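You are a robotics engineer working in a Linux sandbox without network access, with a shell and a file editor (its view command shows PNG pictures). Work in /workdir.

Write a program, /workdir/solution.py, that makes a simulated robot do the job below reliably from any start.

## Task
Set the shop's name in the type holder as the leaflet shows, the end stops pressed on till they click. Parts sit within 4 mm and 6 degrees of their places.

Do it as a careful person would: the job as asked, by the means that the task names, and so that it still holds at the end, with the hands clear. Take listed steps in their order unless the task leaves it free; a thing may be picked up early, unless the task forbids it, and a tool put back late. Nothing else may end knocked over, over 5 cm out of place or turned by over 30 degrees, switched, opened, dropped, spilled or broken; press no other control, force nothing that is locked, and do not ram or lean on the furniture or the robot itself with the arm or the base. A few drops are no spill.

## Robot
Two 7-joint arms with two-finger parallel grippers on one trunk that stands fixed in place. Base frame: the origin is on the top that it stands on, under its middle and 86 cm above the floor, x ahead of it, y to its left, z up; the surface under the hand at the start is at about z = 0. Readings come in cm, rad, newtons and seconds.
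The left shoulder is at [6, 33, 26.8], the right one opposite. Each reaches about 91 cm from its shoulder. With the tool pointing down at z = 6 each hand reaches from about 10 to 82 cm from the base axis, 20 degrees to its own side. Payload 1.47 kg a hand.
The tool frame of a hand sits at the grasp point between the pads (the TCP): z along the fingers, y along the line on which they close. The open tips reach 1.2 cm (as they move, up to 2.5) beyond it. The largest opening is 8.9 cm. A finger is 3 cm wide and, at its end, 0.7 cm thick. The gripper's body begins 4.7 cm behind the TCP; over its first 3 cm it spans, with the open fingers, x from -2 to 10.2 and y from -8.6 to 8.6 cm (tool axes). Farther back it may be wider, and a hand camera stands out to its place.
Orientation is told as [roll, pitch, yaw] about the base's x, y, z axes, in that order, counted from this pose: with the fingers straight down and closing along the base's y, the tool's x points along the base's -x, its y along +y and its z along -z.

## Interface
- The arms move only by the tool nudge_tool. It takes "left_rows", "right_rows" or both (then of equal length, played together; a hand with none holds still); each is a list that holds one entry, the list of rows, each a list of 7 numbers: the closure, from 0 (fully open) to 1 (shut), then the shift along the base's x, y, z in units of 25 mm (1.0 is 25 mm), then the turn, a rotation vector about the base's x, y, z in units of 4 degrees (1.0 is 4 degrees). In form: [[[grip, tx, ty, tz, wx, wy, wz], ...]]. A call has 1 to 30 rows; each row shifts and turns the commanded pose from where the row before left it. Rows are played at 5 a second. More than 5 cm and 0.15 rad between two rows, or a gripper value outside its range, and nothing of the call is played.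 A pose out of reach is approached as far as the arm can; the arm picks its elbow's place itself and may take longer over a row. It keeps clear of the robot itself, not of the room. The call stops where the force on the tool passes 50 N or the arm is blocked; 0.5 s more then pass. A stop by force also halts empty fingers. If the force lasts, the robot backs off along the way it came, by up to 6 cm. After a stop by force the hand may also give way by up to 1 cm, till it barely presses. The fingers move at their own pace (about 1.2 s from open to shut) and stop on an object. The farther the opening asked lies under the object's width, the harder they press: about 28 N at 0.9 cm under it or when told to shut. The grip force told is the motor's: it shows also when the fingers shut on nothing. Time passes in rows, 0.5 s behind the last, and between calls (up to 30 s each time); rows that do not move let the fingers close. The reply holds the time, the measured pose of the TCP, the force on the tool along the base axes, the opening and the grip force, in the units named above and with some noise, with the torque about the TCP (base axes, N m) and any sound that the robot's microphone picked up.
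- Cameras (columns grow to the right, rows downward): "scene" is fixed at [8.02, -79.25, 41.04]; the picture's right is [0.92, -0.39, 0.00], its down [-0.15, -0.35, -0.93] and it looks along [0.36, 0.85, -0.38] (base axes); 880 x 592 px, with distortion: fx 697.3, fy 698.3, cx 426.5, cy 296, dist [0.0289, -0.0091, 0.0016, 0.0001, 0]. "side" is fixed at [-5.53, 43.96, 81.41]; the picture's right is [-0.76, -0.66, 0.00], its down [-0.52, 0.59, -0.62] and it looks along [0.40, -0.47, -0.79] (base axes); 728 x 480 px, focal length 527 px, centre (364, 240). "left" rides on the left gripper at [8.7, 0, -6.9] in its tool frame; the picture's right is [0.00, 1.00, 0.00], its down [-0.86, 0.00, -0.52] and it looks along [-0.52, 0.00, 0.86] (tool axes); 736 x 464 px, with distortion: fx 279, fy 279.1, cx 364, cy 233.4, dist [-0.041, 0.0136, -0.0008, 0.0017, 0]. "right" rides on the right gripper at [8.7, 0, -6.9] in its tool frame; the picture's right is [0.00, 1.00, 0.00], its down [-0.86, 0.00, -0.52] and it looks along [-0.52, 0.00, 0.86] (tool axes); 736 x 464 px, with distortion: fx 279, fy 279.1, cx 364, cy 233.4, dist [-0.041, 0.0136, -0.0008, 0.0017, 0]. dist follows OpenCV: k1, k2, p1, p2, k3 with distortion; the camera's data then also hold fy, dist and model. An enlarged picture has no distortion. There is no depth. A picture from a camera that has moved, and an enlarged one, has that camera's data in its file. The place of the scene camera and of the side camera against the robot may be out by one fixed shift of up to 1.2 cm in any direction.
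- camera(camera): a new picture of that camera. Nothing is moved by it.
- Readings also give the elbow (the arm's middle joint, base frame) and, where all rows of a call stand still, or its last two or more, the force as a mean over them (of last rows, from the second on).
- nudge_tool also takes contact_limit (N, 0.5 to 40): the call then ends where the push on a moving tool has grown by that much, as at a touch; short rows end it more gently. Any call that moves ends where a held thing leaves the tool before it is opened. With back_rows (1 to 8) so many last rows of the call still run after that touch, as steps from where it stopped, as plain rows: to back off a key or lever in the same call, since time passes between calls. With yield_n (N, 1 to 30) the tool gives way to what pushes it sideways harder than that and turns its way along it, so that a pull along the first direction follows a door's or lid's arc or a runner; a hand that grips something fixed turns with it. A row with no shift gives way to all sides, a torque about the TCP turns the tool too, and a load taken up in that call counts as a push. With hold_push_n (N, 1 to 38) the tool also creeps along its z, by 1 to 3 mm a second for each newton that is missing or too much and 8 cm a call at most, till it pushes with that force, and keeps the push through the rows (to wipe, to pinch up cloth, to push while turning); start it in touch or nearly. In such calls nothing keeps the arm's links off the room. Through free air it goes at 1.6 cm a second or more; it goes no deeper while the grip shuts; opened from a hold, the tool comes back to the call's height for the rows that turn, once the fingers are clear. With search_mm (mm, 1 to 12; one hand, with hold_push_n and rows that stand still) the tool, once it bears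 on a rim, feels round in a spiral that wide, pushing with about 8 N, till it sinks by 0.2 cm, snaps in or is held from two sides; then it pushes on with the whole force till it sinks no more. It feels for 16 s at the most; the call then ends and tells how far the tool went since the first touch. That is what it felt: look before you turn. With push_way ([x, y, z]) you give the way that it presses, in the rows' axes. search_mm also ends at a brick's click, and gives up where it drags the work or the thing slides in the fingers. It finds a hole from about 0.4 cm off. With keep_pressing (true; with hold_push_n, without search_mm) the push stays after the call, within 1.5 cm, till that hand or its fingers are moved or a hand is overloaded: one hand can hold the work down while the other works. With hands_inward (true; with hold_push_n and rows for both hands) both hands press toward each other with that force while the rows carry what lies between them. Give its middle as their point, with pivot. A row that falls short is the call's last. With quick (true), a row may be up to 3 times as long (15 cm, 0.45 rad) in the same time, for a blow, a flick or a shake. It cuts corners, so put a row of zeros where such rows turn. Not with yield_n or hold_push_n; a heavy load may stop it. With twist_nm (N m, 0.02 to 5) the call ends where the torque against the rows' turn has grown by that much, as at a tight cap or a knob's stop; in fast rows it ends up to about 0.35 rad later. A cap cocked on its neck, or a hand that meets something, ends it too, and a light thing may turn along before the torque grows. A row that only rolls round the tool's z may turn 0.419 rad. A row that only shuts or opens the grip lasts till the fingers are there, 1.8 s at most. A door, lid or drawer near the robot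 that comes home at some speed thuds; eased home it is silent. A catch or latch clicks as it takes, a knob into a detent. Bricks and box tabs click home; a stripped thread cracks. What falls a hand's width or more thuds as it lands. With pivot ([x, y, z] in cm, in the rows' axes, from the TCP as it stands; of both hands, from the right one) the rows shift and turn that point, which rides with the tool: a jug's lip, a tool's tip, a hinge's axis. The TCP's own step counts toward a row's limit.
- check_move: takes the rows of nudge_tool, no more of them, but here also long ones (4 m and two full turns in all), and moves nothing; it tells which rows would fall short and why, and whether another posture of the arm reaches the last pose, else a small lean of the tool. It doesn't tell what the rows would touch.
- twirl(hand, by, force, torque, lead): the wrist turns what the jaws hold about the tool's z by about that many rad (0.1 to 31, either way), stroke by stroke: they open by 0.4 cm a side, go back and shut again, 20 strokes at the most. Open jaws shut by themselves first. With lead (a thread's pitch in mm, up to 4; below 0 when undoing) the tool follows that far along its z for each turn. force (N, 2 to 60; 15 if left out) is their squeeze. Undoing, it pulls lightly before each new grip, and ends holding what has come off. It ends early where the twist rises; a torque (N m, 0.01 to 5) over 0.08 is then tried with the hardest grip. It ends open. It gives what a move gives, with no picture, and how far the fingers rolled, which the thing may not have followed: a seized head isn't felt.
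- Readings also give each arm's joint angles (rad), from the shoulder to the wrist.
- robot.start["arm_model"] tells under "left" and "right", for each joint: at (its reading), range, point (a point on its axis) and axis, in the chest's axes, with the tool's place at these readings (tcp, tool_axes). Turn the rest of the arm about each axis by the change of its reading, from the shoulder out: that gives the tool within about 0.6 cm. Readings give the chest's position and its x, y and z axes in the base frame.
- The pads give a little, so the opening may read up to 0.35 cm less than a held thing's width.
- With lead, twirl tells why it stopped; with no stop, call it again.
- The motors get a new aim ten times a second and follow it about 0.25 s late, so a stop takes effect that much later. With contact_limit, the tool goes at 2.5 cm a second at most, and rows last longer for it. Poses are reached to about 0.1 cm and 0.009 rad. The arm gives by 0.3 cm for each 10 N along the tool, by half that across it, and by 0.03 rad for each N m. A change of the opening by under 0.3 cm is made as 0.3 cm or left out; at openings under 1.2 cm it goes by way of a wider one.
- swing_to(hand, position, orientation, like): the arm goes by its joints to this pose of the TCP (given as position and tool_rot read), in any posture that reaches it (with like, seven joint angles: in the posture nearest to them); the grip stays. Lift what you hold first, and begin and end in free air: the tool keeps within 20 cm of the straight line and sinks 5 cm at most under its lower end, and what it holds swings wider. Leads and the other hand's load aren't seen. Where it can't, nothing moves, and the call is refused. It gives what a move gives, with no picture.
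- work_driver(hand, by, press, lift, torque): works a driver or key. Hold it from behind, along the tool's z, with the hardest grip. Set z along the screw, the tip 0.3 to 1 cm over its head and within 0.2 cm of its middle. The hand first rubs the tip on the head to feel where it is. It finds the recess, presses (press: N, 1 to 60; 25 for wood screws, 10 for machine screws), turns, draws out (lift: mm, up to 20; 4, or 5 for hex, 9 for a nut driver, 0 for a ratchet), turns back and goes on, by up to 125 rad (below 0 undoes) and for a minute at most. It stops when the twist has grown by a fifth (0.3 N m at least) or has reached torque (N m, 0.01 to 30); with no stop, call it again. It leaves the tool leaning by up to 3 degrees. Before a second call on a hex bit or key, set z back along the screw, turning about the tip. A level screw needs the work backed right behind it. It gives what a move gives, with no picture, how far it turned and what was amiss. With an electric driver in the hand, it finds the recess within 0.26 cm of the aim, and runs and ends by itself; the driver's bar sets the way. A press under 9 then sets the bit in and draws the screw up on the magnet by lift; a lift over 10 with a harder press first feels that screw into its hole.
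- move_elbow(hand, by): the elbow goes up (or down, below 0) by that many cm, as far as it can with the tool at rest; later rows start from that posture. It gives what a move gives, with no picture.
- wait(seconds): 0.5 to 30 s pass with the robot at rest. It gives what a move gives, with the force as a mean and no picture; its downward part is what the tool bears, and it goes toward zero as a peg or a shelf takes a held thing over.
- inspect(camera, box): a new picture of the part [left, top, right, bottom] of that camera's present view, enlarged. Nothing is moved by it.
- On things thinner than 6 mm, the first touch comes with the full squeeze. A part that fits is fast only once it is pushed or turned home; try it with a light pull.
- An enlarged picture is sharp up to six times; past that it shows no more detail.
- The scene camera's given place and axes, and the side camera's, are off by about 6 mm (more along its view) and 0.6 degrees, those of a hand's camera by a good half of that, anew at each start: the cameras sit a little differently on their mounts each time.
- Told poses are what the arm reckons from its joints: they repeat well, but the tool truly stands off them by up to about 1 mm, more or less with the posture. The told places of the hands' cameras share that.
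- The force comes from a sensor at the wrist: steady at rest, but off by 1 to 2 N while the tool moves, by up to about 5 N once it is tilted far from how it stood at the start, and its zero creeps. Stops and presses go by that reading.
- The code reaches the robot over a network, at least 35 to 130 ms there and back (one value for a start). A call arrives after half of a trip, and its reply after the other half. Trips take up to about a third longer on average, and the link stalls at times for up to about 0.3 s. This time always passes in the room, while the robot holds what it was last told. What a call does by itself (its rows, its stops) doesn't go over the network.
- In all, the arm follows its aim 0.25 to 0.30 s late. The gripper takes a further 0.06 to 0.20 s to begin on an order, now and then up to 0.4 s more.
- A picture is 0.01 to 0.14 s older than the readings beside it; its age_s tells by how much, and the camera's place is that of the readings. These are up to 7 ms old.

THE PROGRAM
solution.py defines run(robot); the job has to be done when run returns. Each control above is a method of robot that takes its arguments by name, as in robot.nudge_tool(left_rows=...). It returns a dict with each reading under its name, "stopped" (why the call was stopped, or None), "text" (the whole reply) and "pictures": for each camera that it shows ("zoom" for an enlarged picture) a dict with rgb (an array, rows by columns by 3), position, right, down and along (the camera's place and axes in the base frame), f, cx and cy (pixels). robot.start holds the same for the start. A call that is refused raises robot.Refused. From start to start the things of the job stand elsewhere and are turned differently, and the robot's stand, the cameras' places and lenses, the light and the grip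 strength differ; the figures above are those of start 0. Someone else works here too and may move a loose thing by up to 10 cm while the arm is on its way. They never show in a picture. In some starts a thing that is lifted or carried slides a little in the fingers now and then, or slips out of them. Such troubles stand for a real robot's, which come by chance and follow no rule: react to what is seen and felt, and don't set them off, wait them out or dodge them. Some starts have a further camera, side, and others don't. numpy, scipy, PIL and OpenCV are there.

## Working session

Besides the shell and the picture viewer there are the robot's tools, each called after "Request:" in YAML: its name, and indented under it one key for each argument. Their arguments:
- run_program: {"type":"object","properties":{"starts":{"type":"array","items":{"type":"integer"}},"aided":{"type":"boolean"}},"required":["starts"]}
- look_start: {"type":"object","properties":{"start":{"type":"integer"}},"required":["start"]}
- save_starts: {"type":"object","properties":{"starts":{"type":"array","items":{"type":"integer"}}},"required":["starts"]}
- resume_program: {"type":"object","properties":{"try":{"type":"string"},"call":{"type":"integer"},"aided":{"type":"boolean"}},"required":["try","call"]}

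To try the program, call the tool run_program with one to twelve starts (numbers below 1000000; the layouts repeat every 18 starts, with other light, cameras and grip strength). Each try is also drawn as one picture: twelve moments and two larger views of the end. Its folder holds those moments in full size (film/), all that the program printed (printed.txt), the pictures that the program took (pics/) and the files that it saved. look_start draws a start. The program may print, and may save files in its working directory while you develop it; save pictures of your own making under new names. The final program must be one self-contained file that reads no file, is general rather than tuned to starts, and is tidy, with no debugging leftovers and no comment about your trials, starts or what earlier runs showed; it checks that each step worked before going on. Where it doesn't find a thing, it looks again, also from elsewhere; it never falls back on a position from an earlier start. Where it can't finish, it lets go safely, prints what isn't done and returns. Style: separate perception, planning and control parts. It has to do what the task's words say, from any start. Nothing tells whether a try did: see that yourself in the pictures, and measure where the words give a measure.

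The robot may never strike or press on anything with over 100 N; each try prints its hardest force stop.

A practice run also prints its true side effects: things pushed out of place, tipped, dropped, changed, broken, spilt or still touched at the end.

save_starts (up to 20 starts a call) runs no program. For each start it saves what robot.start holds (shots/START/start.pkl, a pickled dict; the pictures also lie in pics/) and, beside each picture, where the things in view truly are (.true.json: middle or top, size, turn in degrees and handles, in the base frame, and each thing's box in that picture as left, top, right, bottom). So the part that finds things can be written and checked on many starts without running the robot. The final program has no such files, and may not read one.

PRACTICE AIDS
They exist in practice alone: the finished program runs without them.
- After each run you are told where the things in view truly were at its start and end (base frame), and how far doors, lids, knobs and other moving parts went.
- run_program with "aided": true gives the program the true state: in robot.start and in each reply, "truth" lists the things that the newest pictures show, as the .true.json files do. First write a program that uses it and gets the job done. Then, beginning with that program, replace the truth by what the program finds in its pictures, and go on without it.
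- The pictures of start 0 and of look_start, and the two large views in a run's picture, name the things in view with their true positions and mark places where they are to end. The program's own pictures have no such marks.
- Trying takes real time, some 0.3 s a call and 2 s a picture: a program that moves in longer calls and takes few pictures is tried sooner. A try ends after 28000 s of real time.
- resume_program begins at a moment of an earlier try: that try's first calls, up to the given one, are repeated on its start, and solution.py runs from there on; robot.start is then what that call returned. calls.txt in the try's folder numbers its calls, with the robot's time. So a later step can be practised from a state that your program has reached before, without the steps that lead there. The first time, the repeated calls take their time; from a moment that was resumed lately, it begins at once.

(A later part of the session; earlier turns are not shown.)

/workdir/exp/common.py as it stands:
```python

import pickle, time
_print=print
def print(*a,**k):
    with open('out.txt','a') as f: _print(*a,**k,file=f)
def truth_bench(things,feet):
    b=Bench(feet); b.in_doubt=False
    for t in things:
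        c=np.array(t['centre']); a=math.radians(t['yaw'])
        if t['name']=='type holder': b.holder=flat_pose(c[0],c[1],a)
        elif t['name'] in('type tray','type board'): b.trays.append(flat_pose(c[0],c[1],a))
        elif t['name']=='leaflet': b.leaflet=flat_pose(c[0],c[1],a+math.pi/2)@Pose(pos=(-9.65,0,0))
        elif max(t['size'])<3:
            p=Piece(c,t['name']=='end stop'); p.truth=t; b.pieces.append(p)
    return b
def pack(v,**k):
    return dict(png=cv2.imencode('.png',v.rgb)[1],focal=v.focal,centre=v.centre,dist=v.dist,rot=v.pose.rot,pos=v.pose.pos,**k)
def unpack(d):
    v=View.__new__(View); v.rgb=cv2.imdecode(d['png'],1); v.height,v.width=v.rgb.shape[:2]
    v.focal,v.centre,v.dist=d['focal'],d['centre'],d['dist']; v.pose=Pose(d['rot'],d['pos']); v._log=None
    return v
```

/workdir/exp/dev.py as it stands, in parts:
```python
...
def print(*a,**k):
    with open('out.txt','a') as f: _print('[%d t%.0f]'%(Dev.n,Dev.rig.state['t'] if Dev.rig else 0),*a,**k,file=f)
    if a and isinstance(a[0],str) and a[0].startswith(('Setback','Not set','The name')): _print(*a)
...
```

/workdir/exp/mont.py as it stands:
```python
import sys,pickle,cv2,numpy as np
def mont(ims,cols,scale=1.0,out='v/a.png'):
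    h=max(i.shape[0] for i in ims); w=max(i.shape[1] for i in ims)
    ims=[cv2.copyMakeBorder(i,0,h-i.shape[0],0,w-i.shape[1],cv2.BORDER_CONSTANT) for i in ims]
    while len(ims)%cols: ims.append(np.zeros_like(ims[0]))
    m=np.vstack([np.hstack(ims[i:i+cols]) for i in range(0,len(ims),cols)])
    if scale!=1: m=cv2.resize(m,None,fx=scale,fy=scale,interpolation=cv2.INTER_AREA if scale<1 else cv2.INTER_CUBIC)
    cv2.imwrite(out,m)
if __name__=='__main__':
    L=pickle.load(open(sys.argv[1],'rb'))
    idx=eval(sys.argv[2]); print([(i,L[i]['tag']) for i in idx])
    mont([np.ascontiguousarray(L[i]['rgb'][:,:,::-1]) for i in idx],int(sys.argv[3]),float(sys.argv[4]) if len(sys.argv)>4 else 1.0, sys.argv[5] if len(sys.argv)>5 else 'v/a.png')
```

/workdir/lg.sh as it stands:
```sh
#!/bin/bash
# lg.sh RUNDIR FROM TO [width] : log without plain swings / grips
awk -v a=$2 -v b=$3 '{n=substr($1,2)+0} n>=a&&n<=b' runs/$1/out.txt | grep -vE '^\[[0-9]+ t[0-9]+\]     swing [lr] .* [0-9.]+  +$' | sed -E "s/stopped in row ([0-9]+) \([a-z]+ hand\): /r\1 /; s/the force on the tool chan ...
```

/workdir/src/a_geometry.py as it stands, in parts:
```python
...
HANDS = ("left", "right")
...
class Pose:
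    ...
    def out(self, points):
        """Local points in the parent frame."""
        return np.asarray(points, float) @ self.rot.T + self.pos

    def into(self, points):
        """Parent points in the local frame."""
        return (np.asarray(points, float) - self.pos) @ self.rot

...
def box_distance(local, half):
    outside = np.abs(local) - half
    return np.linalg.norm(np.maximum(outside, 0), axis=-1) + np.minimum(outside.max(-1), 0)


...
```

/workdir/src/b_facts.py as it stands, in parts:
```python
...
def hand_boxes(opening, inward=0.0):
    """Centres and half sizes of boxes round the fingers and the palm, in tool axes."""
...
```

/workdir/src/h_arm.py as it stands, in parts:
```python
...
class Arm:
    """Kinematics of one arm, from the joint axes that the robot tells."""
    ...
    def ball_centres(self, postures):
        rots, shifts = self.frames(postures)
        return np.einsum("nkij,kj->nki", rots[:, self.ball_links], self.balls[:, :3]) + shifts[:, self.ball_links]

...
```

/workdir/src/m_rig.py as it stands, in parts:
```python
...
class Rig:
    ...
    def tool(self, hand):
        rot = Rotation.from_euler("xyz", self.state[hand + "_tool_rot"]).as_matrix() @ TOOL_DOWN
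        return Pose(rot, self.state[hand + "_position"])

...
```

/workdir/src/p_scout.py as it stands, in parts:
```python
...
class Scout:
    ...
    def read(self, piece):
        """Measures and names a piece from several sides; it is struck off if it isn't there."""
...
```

Request:
run_program:
  starts: [2,3,4,5,6,7]
  aided: true

```text
start 2: the program ran to its end; ended at 1941 s after 1305 calls; force stops 0; side effects: none; picture: runs/018_start2/film.png
truly, at the start (base frame, cm): type holder middle [18.8, -5.1, 1.7], turned 46.0 degrees; diamond type middle [12.7, 23.5, 1.2], turned -180.0 degrees; letter l type middle [11.1, -41.7, 0.7], turned 10.0 degrees; letter e type middle [17.7, 13.3, 2.2], turned 1.0 degrees; letter v type middle [21.9, 13.9, 2.2], turned 38.0 degrees; letter a type middle [28.7, -29.2, 1.1], turned 82.0 degrees; letter r type middle [21.4, 30.1, 2.2], turned -165.0 degrees; letter r type middle [14.5, -37.3, 2.4], turned 139.0 degrees; letter o type middle [14.7, 7.2, 1.1], turned -2.0 degrees; diamond type middle [26.8, -37.9, 1.2], turned 13.0 degrees; end stop middle [28.2, 18.7, 1.0], turned -100.0 degrees; end stop middle [12.8, -22.8, 1.0], turned 173.0 degrees; leaflet middle [53.2, 7.6, 13.3], turned -89.0 degrees; letter t type middle [22.8, 23.9, 2.2], turned -90.0 degrees; type tray middle [20.0, 21.2, 0.7], turned -90.0 degrees; letter n type middle [22.7, -32.9, 2.2], turned -95.0 degrees
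truly, at the end (base frame, cm): type holder middle [18.8, -5.1, 1.7], turned 46.0 degrees; diamond type middle [14.1, -9.9, 3.4], turned -134.0 degrees; letter l type middle [15.1, -8.9, 3.4], turned 45.0 degrees; letter e type middle [16.1, -7.8, 3.4], turned 45.0 degrees; letter v type middle [17.3, -6.6, 3.4], turned 45.0 degrees; letter a type middle [18.7, -5.2, 3.4], turned 45.0 degrees; letter r type middle [21.2, -2.6, 3.4], turned 45.0 degrees; letter r type middle [20.0, -3.9, 3.4], turned 45.0 degrees; letter o type middle [22.4, -1.3, 3.4], turned -135.0 degrees; diamond type middle [23.6, -0.2, 3.4], turned 45.0 degrees; end stop middle [24.7, 1.0, 3.2], turned -135.0 degrees; end stop middle [12.9, -11.1, 3.2], turned -135.0 degrees; letter n type middle [22.7, -32.9, 2.2], turned -95.0 degrees; type board middle [20.2, -30.0, 0.7], turned -95.0 degrees; letter t type middle [22.8, 23.9, 2.2], turned -90.0 degrees; type tray middle [20.0, 21.2, 0.7], turned -90.0 degrees
Setback: no way was found to the end stop.
Setback: no way was found to the end stop.
Setback: no way was found to the end stop.
Setback: no way was found to the end stop.
Setback: the fingers didn't get round the diamond.
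Setback: the diamond slipped out on the way.
Setback: the fingers didn't get round the R.
Setback: the fingers didn't get round the R.
Setback: the fingers didn't get round the R.
Setback: the fingers didn't get round the R.
Setback: the V slipped out.
Setback: no way was found to the L.
Setback: no way was found to the L.
Setback: no way was found to the L.
Setback: no way was found to the L.
Setback: the L slipped out.
The name is set and both end stops have clicked.

start 3: the program ran to its end; ended at 1882 s after 1051 calls; force stops 0; side effects: none; picture: runs/018_start3/film.png
truly, at the start (base frame, cm): type holder middle [27.6, -11.2, 1.7], turned -170.0 degrees; diamond type middle [32.3, 10.7, 1.2], turned -147.0 degrees; letter l type middle [20.2, -20.7, 1.2], turned -167.0 degrees; letter e type middle [27.5, 12.4, 2.2], turned -135.0 degrees; letter v type middle [17.0, 25.3, 0.9], turned -62.0 degrees; letter a type middle [19.3, -39.8, 1.0], turned 31.0 degrees; letter r type middle [19.9, 13.3, 2.4], turned -23.0 degrees; letter r type middle [27.2, -38.1, 2.4], turned 49.0 degrees; letter o type middle [17.4, 32.2, 1.5], turned 108.0 degrees; diamond type middle [23.4, -32.6, 2.3], turned 59.0 degrees; end stop middle [32.4, 30.2, 1.4], turned 84.0 degrees; end stop middle [32.0, -28.0, 2.2], turned -8.0 degrees; leaflet middle [59.6, 4.4, 13.3], turned -79.0 degrees; letter n type middle [30.5, -33.6, 2.2], turned -89.0 degrees; letter t type middle [27.8, 23.9, 2.2], turned -90.0 degrees; type tray middle [25.0, 21.2, 0.7], turned -90.0 degrees
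truly, at the end (base frame, cm): type holder middle [27.6, -11.2, 1.7], turned -170.0 degrees; diamond type middle [34.3, -10.0, 3.4], turned -170.0 degrees; letter l type middle [32.8, -10.3, 3.4], turned -170.0 degrees; letter e type middle [31.3, -10.5, 3.4], turned -169.0 degrees; letter v type middle [29.7, -10.8, 3.4], turned -170.0 degrees; letter a type middle [27.7, -11.2, 3.4], turned -170.0 degrees; letter r type middle [25.9, -11.5, 3.4], turned -170.0 degrees; letter r type middle [24.2, -11.8, 3.4], turned -170.0 degrees; letter o type middle [22.4, -12.1, 3.4], turned 10.0 degrees; diamond type middle [20.8, -12.4, 3.4], turned 10.0 degrees; end stop middle [35.9, -9.7, 3.2], turned 10.0 degrees; end stop middle [19.2, -12.7, 3.2], turned 10.0 degrees; letter n type middle [30.5, -33.6, 2.2], turned -89.0 degrees; type board middle [27.7, -31.0, 0.7], turned -89.0 degrees; letter t type middle [27.8, 23.9, 2.2], turned -90.0 degrees; type tray middle [25.0, 21.2, 0.7], turned -90.0 degrees
Setback: the diamond slipped out.
Setback: no way was found to the O.
Setback: the R didn't go into the channel.
Setback: no way was found to the A.
Setback: no way was found to the A.
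Setback: no way was found to the A.
Setback: the fingers didn't get round the V.
Setback: the E slipped out on the way.
Setback: the E didn't go into the channel.
Setback: the E slipped out on the way.
TROUBLE out(EZ*(0 if name==STOP else .1))))
                                                                                                         ~~~~~~~~~^^^^^^^^^^^^^^^^^^^
ValueError: math domain error

Setback: math domain error.
TROUBLE out(EZ*(0 if name==STOP else .1))))
                                                                                                         ~~~~~~~~~^^^^^^^^^^^^^^^^^^^
ValueError: math domain error

Setback: math domain error.
The name is set and both end stops have clicked.

start 4: the program ran to its end; ended at 1959 s after 1012 calls; force stops 0; side effects: none; picture: runs/018_start4/film.png
truly, at the start (base frame, cm): type holder middle [24.8, 4.1, 1.7], turned 9.0 degrees; diamond type middle [11.2, 18.5, 1.1], turned 107.0 degrees; letter l type middle [28.5, -27.2, 0.7], turned -173.0 degrees; letter e type middle [12.9, 22.7, 1.2], turned -161.0 degrees; letter v type middle [22.1, 33.6, 2.2], turned -82.0 degrees; letter a type middle [28.6, -13.6, 1.0], turned 45.0 degrees; letter r type middle [28.7, 16.3, 1.1], turned 97.0 degrees; letter r type middle [13.4, -12.0, 1.1], turned 14.0 degrees; letter o type middle [29.3, 28.8, 1.0], turned 22.0 degrees; diamond type middle [22.0, -39.6, 0.6], turned 132.0 degrees; end stop middle [21.2, 16.7, 2.2], turned -112.0 degrees; end stop middle [12.4, -26.1, 1.4], turned 150.0 degrees; letter t type middle [23.1, 27.2, 2.2], turned -89.0 degrees; leaflet middle [56.8, -2.8, 13.3], turned -93.0 degrees; type tray middle [20.3, 24.5, 0.7], turned -89.0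 degrees; letter n type middle [22.8, -28.9, 2.2], turned -90.0 degrees
truly, at the end (base frame, cm): type holder middle [24.8, 4.1, 1.7], turned 9.0 degrees; diamond type middle [18.1, 3.1, 3.4], turned 7.0 degrees; letter l type middle [19.6, 3.3, 3.4], turned 9.0 degrees; letter e type middle [21.0, 3.5, 3.4], turned 9.0 degrees; letter v type middle [22.7, 3.8, 3.4], turned 9.0 degrees; letter a type middle [24.7, 4.1, 3.4], turned 9.0 degrees; letter r type middle [26.5, 4.4, 3.4], turned 9.0 degrees; letter r type middle [28.2, 4.6, 3.4], turned 9.0 degrees; letter o type middle [30.0, 4.9, 3.4], turned 9.0 degrees; diamond type middle [31.6, 5.1, 3.4], turned 9.0 degrees; end stop middle [33.2, 5.4, 3.2], turned -171.0 degrees; end stop middle [16.4, 2.8, 3.2], turned -171.0 degrees; letter n type middle [22.8, -28.9, 2.2], turned -90.0 degrees; letter t type middle [23.1, 27.2, 2.2], turned -89.0 degrees; type board middle [20.0, -26.2, 0.7], turned -90.0 degrees; type tray middle [20.3, 24.5, 0.7], turned -89.0 degrees
Setback: the fingers didn't get round the end stop.
Setback: the fingers didn't get round the end stop.
Setback: the fingers didn't get round the end stop.
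Setback: the fingers didn't get round the end stop.
Setback: the diamond slipped out on the way.
Setback: the diamond slipped out on the way.
Setback: the O slipped out on the way.
Setback: the R slipped out on the way.
Setback: the E slipped out.
Setback: the diamond slipped out on the way.
The name is set and both end stops have clicked.

start 5: the program ran to its end; ended at 1265 s after 661 calls; force stops 0; side effects: none; picture: runs/018_start5/film.png
truly, at the start (base frame, cm): type holder middle [23.3, -5.5, 1.7], turned -15.0 degrees; diamond type middle [31.3, 9.7, 0.6], turned 145.0 degrees; letter l type middle [24.2, -36.2, 2.3], turned 130.0 degrees; letter e type middle [18.1, 32.7, 0.8], turned -164.0 degrees; letter v type middle [16.0, 16.0, 0.9], turned -111.0 degrees; letter a type middle [32.6, -22.6, 1.6], turned 43.0 degrees; letter r type middle [24.7, 27.3, 2.3], turned -170.0 degrees; letter r type middle [19.7, -37.8, 2.4], turned -61.0 degrees; letter o type middle [32.7, 17.2, 1.0], turned -30.0 degrees; diamond type middle [29.7, -38.0, 2.2], turned -18.0 degrees; end stop middle [21.4, 15.7, 2.0], turned -97.0 degrees; end stop middle [16.9, -24.4, 1.0], turned 167.0 degrees; leaflet middle [58.6, -8.2, 13.3], turned -97.0 degrees; letter t type middle [28.3, 25.7, 2.2], turned -97.0 degrees; type tray middle [25.2, 23.3, 0.7], turned -98.0 degrees; letter n type middle [28.0, -31.4, 2.2], turned -89.0 degrees
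truly, at the end (base frame, cm): type holder middle [23.3, -5.5, 1.7], turned -15.0 degrees; diamond type middle [16.7, -3.7, 3.4], turned -15.0 degrees; letter l type middle [18.2, -4.1, 3.4], turned -15.0 degrees; letter e type middle [19.6, -4.5, 3.4], turned -15.0 degrees; letter v type middle [21.3, -4.9, 3.4], turned -15.0 degrees; letter a type middle [23.2, -5.5, 3.4], turned -15.0 degrees; letter r type middle [25.0, -5.9, 3.4], turned -15.0 degrees; letter r type middle [26.6, -6.4, 3.4], turned -15.0 degrees; letter o type middle [28.4, -6.9, 3.4], turned -15.0 degrees; diamond type middle [29.9, -7.3, 3.4], turned 165.0 degrees; end stop middle [31.5, -7.8, 3.2], turned 165.0 degrees; end stop middle [15.1, -3.2, 3.2], turned 165.0 degrees; letter n type middle [27.9, -31.4, 2.2], turned -89.0 degrees; type board middle [25.1, -28.8, 0.7], turned -89.0 degrees; letter t type middle [28.3, 25.7, 2.2], turned -97.0 degrees; type tray middle [25.2, 23.3, 0.7], turned -98.0 degrees
Setback: the fingers didn't get round the R.
Setback: the fingers didn't get round the E.
The name is set and both end stops have clicked.

start 6: the program ran to its end; ended at 1474 s after 1057 calls; force stops 0; side effects: none; picture: runs/018_start6/film.png
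truly, at the start (base frame, cm): type holder middle [28.7, -5.6, 1.7], turned 21.0 degrees; diamond type middle [32.5, 29.8, 1.2], turned -2.0 degrees; letter l type middle [33.4, -27.8, 1.1], turned 61.0 degrees; letter e type middle [23.5, 18.4, 2.2], turned 16.0 degrees; letter v type middle [15.9, 33.5, 0.9], turned 2.0 degrees; letter a type middle [27.1, -21.3, 2.3], turned -63.0 degrees; letter r type middle [20.2, 14.0, 1.2], turned -90.0 degrees; letter r type middle [34.0, -21.6, 0.9], turned 45.0 degrees; letter o type middle [27.0, 22.6, 2.2], turned 7.0 degrees; diamond type middle [15.3, -37.3, 0.6], turned 95.0 degrees; end stop middle [20.5, 22.9, 2.0], turned 172.0 degrees; end stop middle [17.7, -19.4, 1.0], turned 50.0 degrees; letter n type middle [27.1, -33.2, 2.2], turned -97.0 degrees; type board middle [24.7, -30.2, 0.7], turned -97.0 degrees; leaflet middle [56.5, -7.7, 13.3], turned -91.0 degrees; letter t type middle [27.2, 29.3, 2.2], turned -88.0 degrees
truly, at the end (base frame, cm): type holder middle [28.7, -5.5, 1.7], turned 21.0 degrees; diamond type middle [35.0, -3.0, 3.4], turned -159.0 degrees; letter l type middle [23.7, -7.4, 3.4], turned 21.0 degrees; letter e type middle [25.1, -6.9, 3.4], turned 21.0 degrees; letter v type middle [26.7, -6.3, 3.4], turned 21.0 degrees; letter a type middle [28.5, -5.5, 3.4], turned 21.0 degrees; letter r type middle [31.8, -4.3, 3.4], turned 21.0 degrees; letter r type middle [30.2, -4.8, 3.4], turned 21.0 degrees; letter o type middle [33.5, -3.6, 3.4], turned -159.0 degrees; diamond type middle [22.3, -7.9, 3.4], turned -157.0 degrees; end stop middle [36.5, -2.4, 3.2], turned -159.0 degrees; end stop middle [20.8, -8.6, 3.2], turned 22.0 degrees; letter n type middle [27.8, -33.4, 2.2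], turned -94.0 degrees; letter t type middle [29.1, 29.5, 2.2], turned -96.0 degrees; type board middle [25.3, -30.5, 0.7], turned -94.0 degrees; type tray middle [26.2, 27.1, 0.7], turned -97.0 degrees
Setback: no way was found to the V.
Setback: no way was found to the V.
Setback: the fingers didn't get round the V.
Setback: no way was found to the V.
Setback: the fingers didn't get round the V.
Setback: no way was found to the V.
Setback: no way was found to the V.
Setback: the fingers didn't get round the V.
Setback: the fingers didn't get round the E.
Setback: no way was found to the diamond.
Setback: the fingers didn't get round the diamond.
Setback: the fingers didn't get round the diamond.
Setback: no way was found to the diamond.
The name is set and both end stops have clicked.

start 7: the program ran to its end; ended at 1120 s after 711 calls; force stops 0; side effects: none; picture: runs/018_start7/film.png
truly, at the start (base frame, cm): type holder middle [33.7, -17.3, 1.7], turned -172.0 degrees; diamond type middle [35.6, 14.2, 1.2], turned 156.0 degrees; letter l type middle [32.4, -48.0, 2.4], turned -48.0 degrees; letter e type middle [29.3, 17.3, 2.3], turned -108.0 degrees; letter v type middle [38.3, 5.7, 0.9], turned -179.0 degrees; letter a type middle [23.1, -40.9, 1.1], turned -97.0 degrees; letter r type middle [21.2, 0.8, 1.1], turned 71.0 degrees; letter r type middle [36.1, -45.8, 2.2], turned 164.0 degrees; letter o type middle [32.7, 1.4, 2.2], turned -175.0 degrees; diamond type middle [35.2, -31.2, 2.4], turned 137.0 degrees; end stop middle [23.1, 16.0, 2.2], turned 54.0 degrees; end stop middle [31.0, -32.0, 2.2], turned -6.0 degrees; letter t type middle [31.4, 12.4, 2.2], turned -84.0 degrees; letter n type middle [34.3,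 -41.5, 2.2], turned -83.0 degrees; type tray middle [28.9, 9.4, 0.7], turned -84.0 degrees; type board middle [31.2, -39.2, 0.7], turned -83.0 degrees
truly, at the end (base frame, cm): type holder middle [33.7, -17.3, 1.7], turned -172.0 degrees; diamond type middle [26.9, -18.2, 3.4], turned -172.0 degrees; letter l type middle [38.9, -16.6, 3.4], turned -172.0 degrees; letter e type middle [37.5, -16.7, 3.4], turned -172.0 degrees; letter v type middle [35.8, -17.0, 3.4], turned -172.0 degrees; letter a type middle [33.9, -17.2, 3.4], turned -172.0 degrees; letter r type middle [32.0, -17.6, 3.4], turned -172.0 degrees; letter r type middle [30.3, -17.7, 3.4], turned -172.0 degrees; letter o type middle [28.5, -18.0, 3.4], turned -172.0 degrees; diamond type middle [40.4, -16.3, 3.4], turned -171.0 degrees; end stop middle [25.3, -18.4, 3.2], turned 8.0 degrees; end stop middle [42.1, -16.1, 3.2], turned 8.0 degrees; letter n type middle [34.3, -41.5, 2.2], turned -83.0 degrees; type board middle [31.2, -39.2, 0.7], turned -83.0 degrees
Setback: the end stop stands a quarter turn from how it looked.
Setback: no way was found to the A.
Setback: the fingers didn't get round the A.
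Setback: no way was found to the A.
Setback: the fingers didn't get round the A.
Setback: the E doesn't show in its place.
The name is set and both end stops have clicked.
```

```bash
cd /workdir; for s in 2 3 4 5 6 7; do echo "== $s"; grep -E "Setback|END" runs/018_start$s/out.txt | sed -E 's/ t[0-9]+\]/]/; s/Setback: //; s/the fingers didn.t get round the/FING/; s/no way was found to the/NOWAY/' | tr '\n' ' '; echo; grep -c refused runs/018_start$s/out.txt; done; ./lg.sh 018_start6 1 2000 | grep -E "MOVE|Setback|TOUCH|blocked" | grep -vE "cl: 3" | cut -c1-150 | sed -n '1,60p'
```

```text
== 2
[149] NOWAY end stop. [223] NOWAY end stop. [245] NOWAY end stop. [269] NOWAY end stop. [345] FING diamond. [354] the diamond slipped out on the way. [515] FING R. [532] FING R. [547] FING R. [566] FING R. [650] the V slipped out. [835] NOWAY L. [861] NOWAY L. [879] NOWAY L. [893] NOWAY L. [904] the L slipped out. [1028] END cpu 159 
175
== 3
[204] the diamond slipped out. [281] NOWAY O. [349] the R didn't go into the channel. [433] NOWAY A. [451] NOWAY A. [468] NOWAY A. [538] FING V. [620] the E slipped out on the way. [685] the E didn't go into the channel. [707] the E slipped out on the way. [739] math domain error. [774] math domain error. [950] END cpu 111 
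82
== 4
[190] FING end stop. [205] FING end stop. [224] FING end stop. [240] FING end stop. [307] the diamond slipped out on the way. [398] the diamond slipped out on the way. [509] the O slipped out on the way. [645] the R slipped out on the way. [783] the E slipped out. [931] the diamond slipped out on the way. [1003] END cpu 139 
9
== 5
[283] FING R. [516] FING E. [654] END cpu 79 
7
== 6
[346] NOWAY V. [369] NOWAY V. [404] FING V. [433] NOWAY V. [448] FING V. [475] NOWAY V. [492] NOWAY V. [513] FING V. [589] FING E. [684] NOWAY diamond. [700] FING diamond. [725] FING diamond. [744] NOWAY diamond. [818] END cpu 96 
139
== 7
[140] the end stop stands a quarter turn from how it looked. [328] NOWAY A. [349] FING A. [374] NOWAY A. [412] FING A. [539] the E doesn't show in its place. [605] END cpu 60 
51
[130] MOVE end stop left [20.51 22.86 2. ] up [0. 0. 1.] -> slot [36.58 -2.45 3.2 ] ax1 op3.3 cost 0.4 tilt 0/0 cpu 14
[153] MOVE end stop right [ 17.83 -19.33 1. ] up [-1. -0. 0.] -> stage [20. 4. 1.25] ax1 op3.3 cost 1.8 tilt 15/58 cpu 14
[185] MOVE end stop left [20.38 4.02 1. ] up [-0. -0. 1.] -> slot [20.86 -8.63 3.2 ] ax1 op3.3 cost 0.4 tilt 0/0 cpu 17
[208] MOVE diamond left [32.54 29.8 1.05] up [0. 0. 1.] -> slot [35.07 -3.04 3.25] ax1 op3.3 cost 1.9 tilt 0/0 cpu 19
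[231] MOVE O left [27.05 22.63 2.05] up [-0. 0. 1.] -> slot [33.58 -3.63 3.25] ax1 op3.3 cost 0.8 tilt 0/0 cpu 22
[248] MOVE R left [20.24 14.05 1.05] up [-0. -0. 1.] -> slot [31.88 -4.3 3.25] ax1 op3.3 cost 3.2 tilt 15/15 cpu 24
[265] MOVE R right [ 33.86 -21.57 0.85] up [-1. -0. -0.] -> stage [ 38. -38. 1.25] ax1 op3.3 cost 2.9 tilt 45/28 cpu 25
[288] MOVE R right [ 37.82 -38.49 1.05] up [-0. -0. 1.] -> slot [30.3 -4.92 3.25] ax1 op3.3 cost 1.1 tilt 0/0 cpu 27
[305] MOVE A right [ 27.06 -21.22 2.26] up [-0.08 -0.11 0.99] -> slot [28.56 -5.6 3.25] ax1 op3.3 cost 0.7 tilt 8/0 cpu 29
[322] MOVE V left [16.07 33.46 0.92] up [-1. 0. 0.] -> stage [30. 48. 0.93] ax1 op3.3 cost 1.4 tilt 23/23 cpu 30
[346] Setback: no way was found to the V.
[346] MOVE V left [16.07 33.46 0.92] up [-1. 0. 0.] -> stage [30. 48. 0.93] ax1 op3.3 cost 2.7 tilt 45/45 cpu 34
[369] Setback: no way was found to the V.
[369] MOVE V left [16.07 33.46 0.92] up [-1. 0. 0.] -> stage [30. 48. 0.93] ax1 op3.3 cost 3.2 tilt 23/23 cpu 36
[404] Setback: the fingers didn't get round the V.
[404] MOVE V left [16.06 33.45 0.93] up [-1. -0. -0.] -> stage [30. 48. 0.93] ax1 op3.3 cost 4.1 tilt 15/15 cpu 40
[433] Setback: no way was found to the V.
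[433] MOVE V left [16.06 33.45 0.93] up [-1. -0. -0.] -> stage [30. 48. 0.93] ax1 op3.3 cost 4.9 tilt 45/45 cpu 44
[438] nudge l {cl: 6} [17.23 33.04 8.77] F [1.9 0.7 0.2] op 3.28 0.0 r3 TOUCH
[448] Setback: the fingers didn't get round the V.
[448] MOVE V left [16.1 33.51 0.93] up [-1. -0. -0.] -> stage [30. 48. 0.93] ax1 op3.3 cost 5.5 tilt 22/23 cpu 48
[475] Setback: no way was found to the V.
[475] MOVE V left [16.1 33.51 0.93] up [-1. -0. -0.] -> stage [30. 48. 0.93] ax1 op3.3 cost 5.7 tilt 45/45 cpu 52
[492] Setback: no way was found to the V.
[492] MOVE V left [16.1 33.51 0.93] up [-1. -0. -0.] -> stage [30. 48. 0.93] ax1 op3.3 cost 6.1 tilt 22/23 cpu 54
[503] nudge l {cl: 4} [16.8 33.19 8.8 ] F [ 0.6 -0.5 -0.1] op 3.32 0.5 r2 the arm was blocked (hand on the robot's body)
[513] Setback: the fingers didn't get round the V.
[513] MOVE V left [16.02 33.5 0.93] up [-1. -0. -0.] -> stage [30. 48. 0.93] ax1 op3.3 cost 6.8 tilt 45/45 cpu 61
[536] MOVE V left [29.96 48.05 0.92] up [-1. -0. -0.] -> stage [30. 48. 1.28] ax1 op3.3 cost 1.9 tilt 8/65 cpu 62
[558] MOVE V left [30.27 47.52 1.05] up [-0. -0. 1.] -> slot [26.74 -6.32 3.25] ax1 op3.3 cost 0.9 tilt 0/0 cpu 65
[576] MOVE E left [23.48 18.42 2.05] up [ 0. -0. 1.] -> slot [25.15 -6.95 3.25] ax1 op3.3 cost 1.3 tilt 0/0 cpu 66
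[581] nudge l {cl: 4} [22.53 18.1 5.54] F [ 0. -0.2 0.3] op 3.32 0.0 r12 TOUCH
[589] Setback: the fingers didn't get round the E.
[589] MOVE E left [24.04 19.19 2.05] up [-0. 0. 1.] -> slot [25.15 -6.95 3.25] ax1 op3.3 cost 1.3 tilt 0/0 cpu 68
[606] MOVE L right [ 33.31 -27.71 1.06] up [-0. 1. 0.] -> stage [ 38. -38. 1.32] ax0 op2.6 cost 1.7 tilt 52/20 cpu 69
[629] MOVE L right [ 38.08 -37.69 1.05] up [-0. -0. 1.] -> slot [23.76 -7.49 3.25] ax1 op3.3 cost 3.9 tilt 23/22 cpu 72
[665] MOVE diamond right [ 15.39 -37.34 0.62] up [ 1. -0. 0.] -> stage [ 32. -50. 0.63] ax1 op3.3 cost 2.0 tilt 8/7 cpu 77
[684] Setback: no way was found to the diamond.
[684] MOVE diamond right [ 15.39 -37.34 0.62] up [ 1. -0. 0.] -> stage [ 26. -52. 0.63] ax1 op3.3 cost 4.0 tilt 30/30 cpu 79
[690] nudge r {cl: 6} [ 15.69 -37.46 8.34] F [ 0.7 -0.2 0.7] op 3.35 0.1 r3 the arm was blocked (arm near the robot's body)
[700] Setback: the fingers didn't get round the diamond.
[700] MOVE diamond right [ 15.44 -37.33 0.62] up [ 1. 0. -0.] -> stage [ 32. -50. 0.63] ax1 op3.3 cost 4.1 tilt 15/15 cpu 82
[710] nudge r {cl: 6} [ 15.22 -37.19 8.44] F [ 0.2 -0.3 0.8] op 3.35 0.2 r3 TOUCH
[725] Setback: the fingers didn't get round the diamond.
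[725] MOVE diamond right [ 15.39 -37.35 0.63] up [ 1. -0. 0.] -> stage [ 32. -50. 0.63] ax1 op3.3 cost 5.5 tilt 7/7 cpu 86
[744] Setback: no way was found to the diamond.
[744] MOVE diamond right [ 15.39 -37.35 0.63] up [ 1. -0. 0.] -> stage [ 20. -56. 0.63] ax1 op3.3 cost 5.7 tilt 52/52 cpu 88
[768] MOVE diamond right [ 20.06 -55.97 0.62] up [ 1. -0. -0.] -> stage [ 20. -56. 1.19] ax1 op3.3 cost 3.5 tilt 8/65 cpu 90
[791] MOVE diamond right [ 20.29 -55.78 1.05] up [ 0. -0. 1.] -> slot [22.53 -7.97 3.25] ax1 op3.3 cost 6.3 tilt 30/30 cpu 95
```

```bash
cd /workdir && ./lg.sh 018_start6 322 536 | grep -vE "reading|refused" | cut -c1-125 | awk 'NR<=150' | grep -vE "op 8.8[0-9] 0.[0-9] $" | head -120
```

```text
[322] shows A True 0.89 | a e [-0. 0.04 -0.14] yaw 21.0 tilt 0
[322] MOVE V left [16.07 33.46 0.92] up [-1. 0. 0.] -> stage [30. 48. 0.93] ax1 op3.3 cost 1.4 tilt 23/23 cpu 30
[329] nudge l {cl: 8} [17.04 33.3 8.37] F [ 0.5 0.5 -0.5] op 2.72 0.1 
[330] nudge l {cl: 8} [17.06 33.29 8.37] F [ 0.5 0.4 -0.5] op 2.72 0.1 
[331] nudge l {cl: 8} [17.06 33.29 8.37] F [ 0.7 0.4 -0.3] op 2.72 0.0 
[332] nudge l {cl: 8} [17.06 33.29 8.37] F [ 0.6 0.5 -0.5] op 2.72 0.1 
[333] nudge l {cl: 8} [17.06 33.29 8.37] F [ 0.5 0.4 -0.3] op 2.72 0.1 
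[334] nudge l {cl: 8} [17.06 33.29 8.37] F [ 0.6 0.5 -0.1] op 2.72 0.1 
[335] nudge l {cl: 8} [17.06 33.29 8.37] F [ 0.3 0.2 -0.4] op 2.72 0.0 
[336] nudge l {cl: 8} [17.06 33.29 8.37] F [ 0.4 0.3 -0.5] op 2.72 0.0 
[337] nudge l {cl: 8} [17.06 33.29 8.37] F [ 0.5 0.5 -0.3] op 2.72 0.1 
[339] nudge l {cl: 8} [17.47 32.65 10.31] F [ 0.5 0.2 -0.5] op 2.72 0.0 
[340] nudge l {cl: 8} [17.47 32.65 10.31] F [ 0.3 0.3 -0.4] op 2.72 0.1 
[341] nudge l {cl: 8} [17.47 32.65 10.31] F [ 0.6 0.1 -0.8] op 2.72 0.1 
[342] nudge l {cl: 8} [17.47 32.65 10.31] F [ 0.5 0.2 -0.5] op 2.72 0.1 
[346] nudge l {cl: 8} [16.76 32.09 9.21] F [ 0.5 -0.1 -0.4] op 2.72 0.1 
[346] Setback: no way was found to the V.
[346] MOVE V left [16.07 33.46 0.92] up [-1. 0. 0.] -> stage [30. 48. 0.93] ax1 op3.3 cost 2.7 tilt 45/45 cpu 34
[351] nudge l {cl: 8} [17.48 35.43 8.97] F [ 0.8 0.4 -0.1] op 2.72 0.0 
[352] nudge l {cl: 8} [17.49 35.42 8.97] F [ 1. 0.2 -0.1] op 2.72 0.0 
[353] nudge l {cl: 8} [17.49 35.42 8.97] F [ 0.8 0.5 -0.1] op 2.72 0.1 
[354] nudge l {cl: 8} [17.49 35.42 8.97] F [ 0.8 0.3 -0.1] op 2.72 0.0 
[355] nudge l {cl: 8} [17.49 35.42 8.97] F [ 0.8 0.3 -0.3] op 2.72 0.1 
[356] nudge l {cl: 8} [17.49 35.42 8.97] F [ 0.7 0.4 -0.1] op 2.72 0.1 
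[357] nudge l {cl: 8} [17.49 35.42 8.97] F [ 0.7 0.5 -0.1] op 2.72 0.1 
[358] nudge l {cl: 8} [17.49 35.42 8.97] F [ 0.8 0.4 -0.1] op 2.72 0.2 
[359] nudge l {cl: 8} [17.49 35.42 8.97] F [0.8 0.3 0.1] op 2.72 0.0 
[360] nudge l {cl: 8} [17.49 35.42 8.97] F [0.9 0.3 0. ] op 2.72 0.0 
[361] nudge l {cl: 8} [17.49 35.42 8.97] F [0.8 0.5 0. ] op 2.72 0.1 
[362] nudge l {cl: 8} [17.49 35.42 8.97] F [ 0.7 0.3 -0.2] op 2.72 0.1 
[363] nudge l {cl: 8} [17.49 35.42 8.97] F [ 0.9 0.3 -0.1] op 2.72 0.0 
[366] nudge l {cl: 8} [17.41 32.32 8.66] F [0.4 0.2 0. ] op 2.72 0.1 
[367] nudge l {cl: 8} [17.43 32.31 8.66] F [0.2 0.1 0. ] op 2.72 0.1 
[368] nudge l {cl: 8} [17.42 32.31 8.66] F [ 0.3 0.3 -0.4] op 2.72 0.1 
[369] nudge l {cl: 8} [17.42 32.31 8.66] F [0.5 0.1 0.1] op 2.72 0.0 
[369] Setback: no way was found to the V.
[369] MOVE V left [16.07 33.46 0.92] up [-1. 0. 0.] -> stage [30. 48. 0.93] ax1 op3.3 cost 3.2 tilt 23/23 cpu 36
[374] nudge l {cl: 8} [16.78 31.62 8.94] F [ 0.6 0.2 -0.4] op 2.72 0.1 
[375] nudge l {cl: 8} [16.78 31.62 8.94] F [ 0.5 0.1 -0.5] op 2.72 0.1 
[376] nudge l {cl: 8} [16.78 31.62 8.94] F [ 0.3 0. -0.4] op 2.72 0.1 
[377] nudge l {cl: 8} [16.78 31.62 8.94] F [ 0.5 0.1 -0.3] op 2.72 0.1 
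[378] nudge l {cl: 8} [16.78 31.62 8.94] F [ 0.5 -0.1 -0.3] op 2.72 0.1 
[379] nudge l {cl: 8} [16.78 31.62 8.94] F [ 0.4 0. -0.4] op 2.72 0.0 
[380] nudge l {cl: 8} [16.78 31.62 8.94] F [ 0.4 0.1 -0.5] op 2.72 0.1 
[381] nudge l {cl: 8} [16.78 31.62 8.94] F [ 0.6 -0.1 -0.6] op 2.72 0.0 
[382] nudge l {cl: 8} [16.78 31.62 8.94] F [ 0.6 0.1 -0.4] op 2.72 0.1 
[383] nudge l {cl: 8} [16.78 31.62 8.94] F [ 0.6 0.2 -0.5] op 2.72 0.0 
[384] nudge l {cl: 8} [16.78 31.62 8.94] F [ 0.5 0.1 -0.5] op 2.72 0.0 
[385] nudge l {cl: 8} [16.78 31.62 8.94] F [ 0.4 0.3 -0.5] op 2.72 0.0 
[389] nudge l {cl: 8} [17.16 33.42 9.04] F [ 0.4 0.2 -0.2] op 2.72 0.1 
[390] nudge l {cl: 8} [17.14 33.38 9.04] F [ 0.2 -0.3 -0.2] op 2.72 0.1 
[391] nudge l [17.14 33.38 9.04] F [ 0.3 -0.3 -0.3] op 3.32 0.2 
[392] refit V True share [1.] moved [0.05 0.04 0.01] [ 0.21 0.54 -0.4 ] [16.12 33.51 0.93] yaw 159.1 tilt 89.4 | v e [0.13 0.
[393] nudge l {cl: 6} [17.08 33.37 8.94] F [ 0.9 -0.4 -0.3] op 3.32 0.0 
[394] nudge l {cl: 4} [17.08 33.37 8.94] F [ 0.6 -0.2 -0.4] op 3.32 0.0 
[395] nudge l [17.07 33.41 14.49] F [ 0.1 -0.1 -0.8] op 3.32 0.0 
[404] READ True V True [16.06 33.45 0.93] yaw -106.6 tilt 90.0 | v e [ 0.06 -0.02 0.03] yaw 2.0 tilt 90
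[404] Setback: the fingers didn't get round the V.
[404] MOVE V left [16.06 33.45 0.93] up [-1. -0. -0.] -> stage [30. 48. 0.93] ax1 op3.3 cost 4.1 tilt 15/15 cpu 40
[433] Setback: no way was found to the V.
[433] MOVE V left [16.06 33.45 0.93] up [-1. -0. -0.] -> stage [30. 48. 0.93] ax1 op3.3 cost 4.9 tilt 45/45 cpu 44
[436] nudge l [17.14 32.99 9.11] F [ 8.3 -6.1 0.4] op 3.35 1.7 
[437] refit V True share [1.] moved [-0.02 -0.04 -0. ] [ 0. -0. 0.11] [16.04 33.41 0.92] yaw 28.8 tilt 90.0 | v e [ 0.05 -0.0
[438] nudge l {cl: 6} [17.23 33.04 8.77] F [1.9 0.7 0.2] op 3.28 0.0 r3 TOUCH
[439] nudge l [17.16 33.02 14.26] F [ 0.2 0. -0.4] op 3.28 0.0 
[448] READ True V True [16.1 33.51 0.93] yaw -65.3 tilt 90.0 | v e [0.1 0.04 0.03] yaw 2.0 tilt 90
[448] Setback: the fingers didn't get round the V.
[448] MOVE V left [16.1 33.51 0.93] up [-1. -0. -0.] -> stage [30. 48. 0.93] ax1 op3.3 cost 5.5 tilt 22/23 cpu 48
[475] Setback: no way was found to the V.
[475] MOVE V left [16.1 33.51 0.93] up [-1. -0. -0.] -> stage [30. 48. 0.93] ax1 op3.3 cost 5.7 tilt 45/45 cpu 52
[492] Setback: no way was found to the V.
[492] MOVE V left [16.1 33.51 0.93] up [-1. -0. -0.] -> stage [30. 48. 0.93] ax1 op3.3 cost 6.1 tilt 22/23 cpu 54
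[500] nudge l [16.77 33.23 9.11] F [ 2.4 -1.6 -0.5] op 3.32 0.8 
[501] refit V True share [1.] moved [ 0.11 -0.05 -0. ] [0.21 0.39 0.12] [16.2 33.45 0.92] yaw 151.2 tilt 89.6 | v e [ 0.21 -0
[502] nudge l {cl: 6} [16.77 33.23 8.96] F [ 3.7 -0.5 1.9] op 3.28 0.0 
[503] nudge l {cl: 4} [16.8 33.19 8.8 ] F [ 0.6 -0.5 -0.1] op 3.32 0.5 r2 the arm was blocked (hand on the robot's body)
[504] nudge l [16.8 33.23 14.41] F [ 0.2 0.3 -0.6] op 3.32 0.1 
[513] READ True V True [16.02 33.5 0.93] yaw -89.9 tilt 90.0 | v e [0.03 0.03 0.03] yaw 2.0 tilt 90
[513] Setback: the fingers didn't get round the V.
[513] MOVE V left [16.02 33.5 0.93] up [-1. -0. -0.] -> stage [30. 48. 0.93] ax1 op3.3 cost 6.8 tilt 45/45 cpu 61
[516] nudge l [17.22 33.06 9.29] F [ 2.2 -1.8 0.2] op 3.35 0.7 
[517] refit V True share [1.] moved [ 0.04 -0.08 -0. ] [ 0.02 -0. 0.08] [16.06 33.42 0.92] yaw 84.4 tilt 90.0 | v e [ 0.06 -0
[518] nudge l {cl: 6} [17.23 32.98 6.83] F [3.3 0.3 1.8] op 3.32 0.2 
[519] nudge l {cl: 4} [17.13 33.06 3.7 ] F [ 0.6 -0.3 0. ] op 3.32 0.0 
[520] nudge l [17.15 33.05 3.71] F [0.6 0.2 0.2] op 2.08 27.7 
[521] nudge l [17.15 33.05 3.71] F [ 0.7 -0.1 0.2] op 2.08 27.9 
[523] refit held V True share [1. 1.] moved [0. 0. 0.2] [-0. 0. 0.01] [30.06 47.97 6.67] yaw -30.9 tilt 90.0 | v e [ 0.08 -0.
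[524] nudge l {cl: 6} [30.95 47.47 5.01] F [ 0.1 0.2 -0.4] op 2.08 27.9 
[525] nudge l {cl: 3} [30.99 47.47 3.71] F [0.3 0.2 0.1] op 2.08 27.8 r14 TOUCH
[526] nudge l [30.98 47.48 3.71] F [-0.2 -0.1 -0.4] op 3.72 0.0 
[527] nudge l [30.98 47.47 9.23] F [ 0.7 0.1 -0.2] op 3.72 0.1 
[536] READ True V True [29.96 48.05 0.92] yaw 178.0 tilt 90.0 | v e [-0.02 0. 0.02] yaw -19.0 tilt 90
[536] MOVE V left [29.96 48.05 0.92] up [-1. -0. -0.] -> stage [30. 48. 1.28] ax1 op3.3 cost 1.9 tilt 8/65 cpu 62
```

```bash
cd /workdir && cat > exp/t_sw3.py <<'P'
exec(open('/workdir/exp/base.py').read())
import re
np.set_printoptions(precision=1,suppress=True,linewidth=200)
st=pickle.load(open('shots/0/start.pkl','rb'))
arms={h:Arm(st['arm_model'][h],np.array(st['chest position'])) for h in HANDS}
rows=[]
for f in sorted(glob.glob('runs/01[68]_*/out.txt')):
    last=None; pend=[]
    for l in open(f):
        m=re.search(r'(swing|nudge) ([lr]) .*op ([\d.]+) ([\d.]+)',l)
        if m:
            hand={'l':'left','r':'right'}[m[2]]; op=float(m[3]); load=float(m[4])>5 and op>.8
            if pend and not load:
                q,a,n=pend[-1]
                rows.append(dict(f=f[5:15],n=n,hand=hand,q=q,a=a,op=op,prev=last,next=m[1]))
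            pend=[]; last=m[1]
        elif 'swing refused' in l:
            q,a=[np.array(x.split(),float) for x in re.findall(r'\[([-\d. ]+)\]',l)[-2:]]; pend.append((q,a,l.split()[0]))
def feats(hand,q,op):
    arm=arms[hand]; L=arm.ball_links; rad=arm.balls[:,3]; C=arm.ball_centres(q)[0]; F={}
    D=np.linalg.norm(C[:,None]-C,axis=2)-rad[:,None]-rad
    cam=(L==7)&(rad<3); body=(L==7)&(rad>3); t=arm.tool(q); c,h=hand_boxes(op)
    for i in range(3):
        for n,m in (('4',L==4),('5',L==5),('6',L==6),('body',body),('cam',cam)):
            if (i,n)!=(2,'4'): F[i,n]=D[L==i][:,m].min()
        g=box_distance(t.into(C[L==i])[:,None]-c,h)-rad[L==i][:,None]
        F[i,'palm']=g[:,0].min(); F[i,'back']=g[:,1].min(); F[i,'fing']=g[:,2:].min()
    return F
if __name__=='__main__':
  seen=set()
  for r in rows:
    if r['prev']!='swing' or r['next']!='nudge': continue
    FA,FQ=feats(r['hand'],r['a'],r['op']),feats(r['hand'],r['q'],r['op'])
    ks=sorted(FQ,key=FQ.get)[:3]
    print(r['f'][-1],r['n'],r['hand'][0],'op%.1f'%r['op'],' '.join('%d%s %.1f>%.1f'%(*k,FA[k],FQ[k]) for k in ks))
P
python3 exp/t_sw3.py
```

```text
2 [134 r op8.9 1fing 4.2>-0.5 0fing 4.4>-0.4 1palm 5.8>1.5
2 [142 r op8.9 1fing 1.3>0.2 0fing 1.5>0.3 1palm 2.5>1.7
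2 [146 r op8.9 1fing 1.8>0.5 0fing 2.0>0.6 1palm 3.7>2.4
2 [203 r op8.9 0fing 2.2>1.1 1fing 3.0>2.3 0palm 5.0>3.0
2 [229 r op8.9 0fing 1.0>-0.0 1fing 1.3>0.2 0palm 3.0>2.1
2 [259 r op8.9 0fing 2.0>1.4 1fing 3.3>2.6 2cam 4.0>3.2
2 [264 r op8.9 0fing 1.8>1.2 1fing 3.1>2.4 2cam 4.1>3.3
2 [273 r op8.9 0fing 6.1>1.9 1fing 7.9>3.9 1cam 6.9>4.7
2 [501 r op2.7 1back 5.4>1.2 0back 6.1>2.3 2back 6.9>2.8
2 [551 r op8.9 1back 4.5>1.1 0fing 7.2>1.8 1palm 7.2>2.7
2 [820 r op8.9 0fing 3.1>-0.1 1fing 4.6>2.4 0palm 5.6>2.6
2 [833 r op8.9 0fing 2.6>1.4 1fing 4.0>3.3 0palm 4.9>3.9
2 [840 r op8.9 1back 3.8>0.8 0back 4.5>1.1 16 4.0>2.4
2 [853 r op8.9 1back 1.7>0.8 0back 2.1>1.1 16 3.1>2.4
2 [858 r op8.9 1back 1.9>0.8 0back 2.2>1.1 16 3.2>2.4
2 [865 r op8.9 0fing 5.2>2.2 1fing 8.0>5.4 1cam 7.5>5.6
2 [877 r op8.9 0fing 3.7>2.4 1fing 6.4>5.3 0palm 7.5>6.3
2 [881 r op8.9 0fing 3.0>1.6 1fing 4.6>3.3 0palm 5.4>3.9
2 [983 l op8.9 0fing 3.3>1.4 1fing 3.3>2.9 0palm 5.6>3.2
3 [266 l op8.9 1back 5.2>1.1 0back 6.2>1.9 2back 6.9>2.9
3 [270 l op8.9 1back 1.6>1.1 0back 2.2>1.9 2back 3.5>2.9
3 [418 r op8.9 0fing 3.0>1.8 1fing 3.3>1.9 16 4.7>4.1
3 [426 r op8.9 1fing 1.6>0.9 0fing 1.8>1.2 1palm 4.2>3.5
3 [430 r op8.9 1fing 1.8>0.5 0fing 1.8>0.7 1palm 4.4>3.1
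3 [436 r op8.9 0fing 2.1>0.3 1fing 4.5>2.0 0palm 4.0>2.8
3 [445 r op8.9 0fing 2.1>0.7 1fing 2.8>1.1 1palm 4.8>3.5
3 [449 r op8.9 0fing 2.7>1.3 1fing 3.0>1.7 1palm 5.8>4.5
3 [456 r op8.9 0fing 3.7>-1.4 1fing 4.3>0.3 0palm 6.5>1.9
3 [462 r op8.9 0fing 2.5>1.3 1fing 3.0>2.0 0palm 5.7>4.4
3 [466 r op8.9 0fing 2.3>0.9 1fing 3.3>2.1 0palm 5.5>4.1
3 [473 r op8.9 1fing 5.2>1.4 0fing 5.4>1.7 26 3.2>2.4
6 [328 l op2.7 0fing 4.7>1.9 1back 3.9>2.2 0back 4.3>3.0
6 [338 l op2.7 0fing 3.6>2.4 1back 4.1>2.9 0palm 5.1>4.1
6 [350 l op2.7 0fing 6.8>1.8 1cam 5.9>2.1 0cam 7.0>3.7
6 [365 l op2.7 1cam 3.1>2.7 0fing 4.1>3.1 0cam 4.4>4.2
6 [373 l op2.7 0fing 3.7>3.2 1back 3.8>3.3 0back 4.5>4.2
6 [388 l op2.7 0fing 3.8>2.5 1back 3.6>2.8 0back 4.4>3.6
6 [410 l op8.8 1back 2.2>0.9 0back 2.7>1.6 0fing 3.8>2.2
6 [428 l op8.8 1back 1.9>0.9 0back 2.5>1.6 0fing 3.4>2.2
6 [454 l op8.9 0fing 3.7>1.4 1back 2.9>1.6 0back 3.5>2.6
6 [471 l op8.9 0fing 3.4>1.4 1back 2.8>1.6 0back 3.4>2.6
6 [479 l op8.9 0fing 5.4>2.9 1cam 7.2>4.2 1fing 6.5>5.7
6 [485 l op8.9 0fing 3.1>2.5 1cam 3.7>2.6 0cam 5.2>4.2
6 [490 l op8.9 1cam 1.9>1.8 0fing 3.0>2.1 0cam 3.5>3.5
6 [498 l op8.9 1back 3.9>2.9 0fing 5.2>2.9 0back 4.3>3.9
6 [669 r op8.9 1back 4.3>0.9 0back 4.6>1.5 1body 5.5>2.8
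6 [671 r op8.9 1back 1.6>0.9 0back 2.0>1.5 1body 3.5>2.8
6 [683 r op8.9 1back 1.5>0.9 0back 1.8>1.5 1body 3.3>2.8
6 [706 r op8.9 1back 2.4>1.3 0back 2.7>2.0 1body 4.3>3.2
6 [729 r op8.9 1back 4.4>0.8 0back 4.8>1.4 1body 5.7>2.7
7 [309 r op2.7 0cam 4.4>1.9 1cam 4.7>2.3 26 4.5>3.8
7 [353 r op8.9 0cam 5.2>1.9 1cam 5.5>2.0 26 3.9>3.2
```

```bash
cd /workdir && ls runs/016_start0/film | head -30; python3 - <<'P'
import cv2,glob,numpy as np
fs=sorted(glob.glob('/workdir/runs/016_start0/film/*.png')+glob.glob('/workdir/runs/016_start0/film/*.jpg'))
ims=[cv2.imread(f) for f in fs]; print([i.shape for i in ims])
a=ims[3][20:340,380:680]; b=ims[11][:,:420]
a=cv2.resize(a,None,fx=592/320,fy=592/320,interpolation=cv2.INTER_CUBIC)
cv2.imwrite('/tmp/m.png',np.hstack([a[:592],b[:592],ims[6][:592,520:]]))
P
```

```text
00_0s.png
01_37s.png
02_76s.png
03_132s.png
04_193s.png
05_275s.png
06_382s.png
07_529s.png
08_690s.png
09_856s.png
10_1000s.png
11_1137s.png
[(400, 640, 3), (400, 640, 3), (400, 640, 3), (400, 640, 3), (400, 640, 3), (400, 640, 3), (400, 640, 3), (400, 640, 3), (400, 640, 3), (400, 640, 3), (400, 640, 3), (400, 640, 3)]Traceback (most recent call last):
  File "<stdin>", line 6, in <module>
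    return _nx.concatenate(arrs, 1, dtype=dtype, casting=casting)
           ~~~~~~~~~~~~~~~^^^^^^^^^^^^^^^^^^^^^^^^^^^^^^^^^^^^^^^
ValueError: all the input array dimensions except for the concatenation axis must match exactly, but along dimension 0, the array at index 0 has size 592 and the array at index 1 has size 400
```

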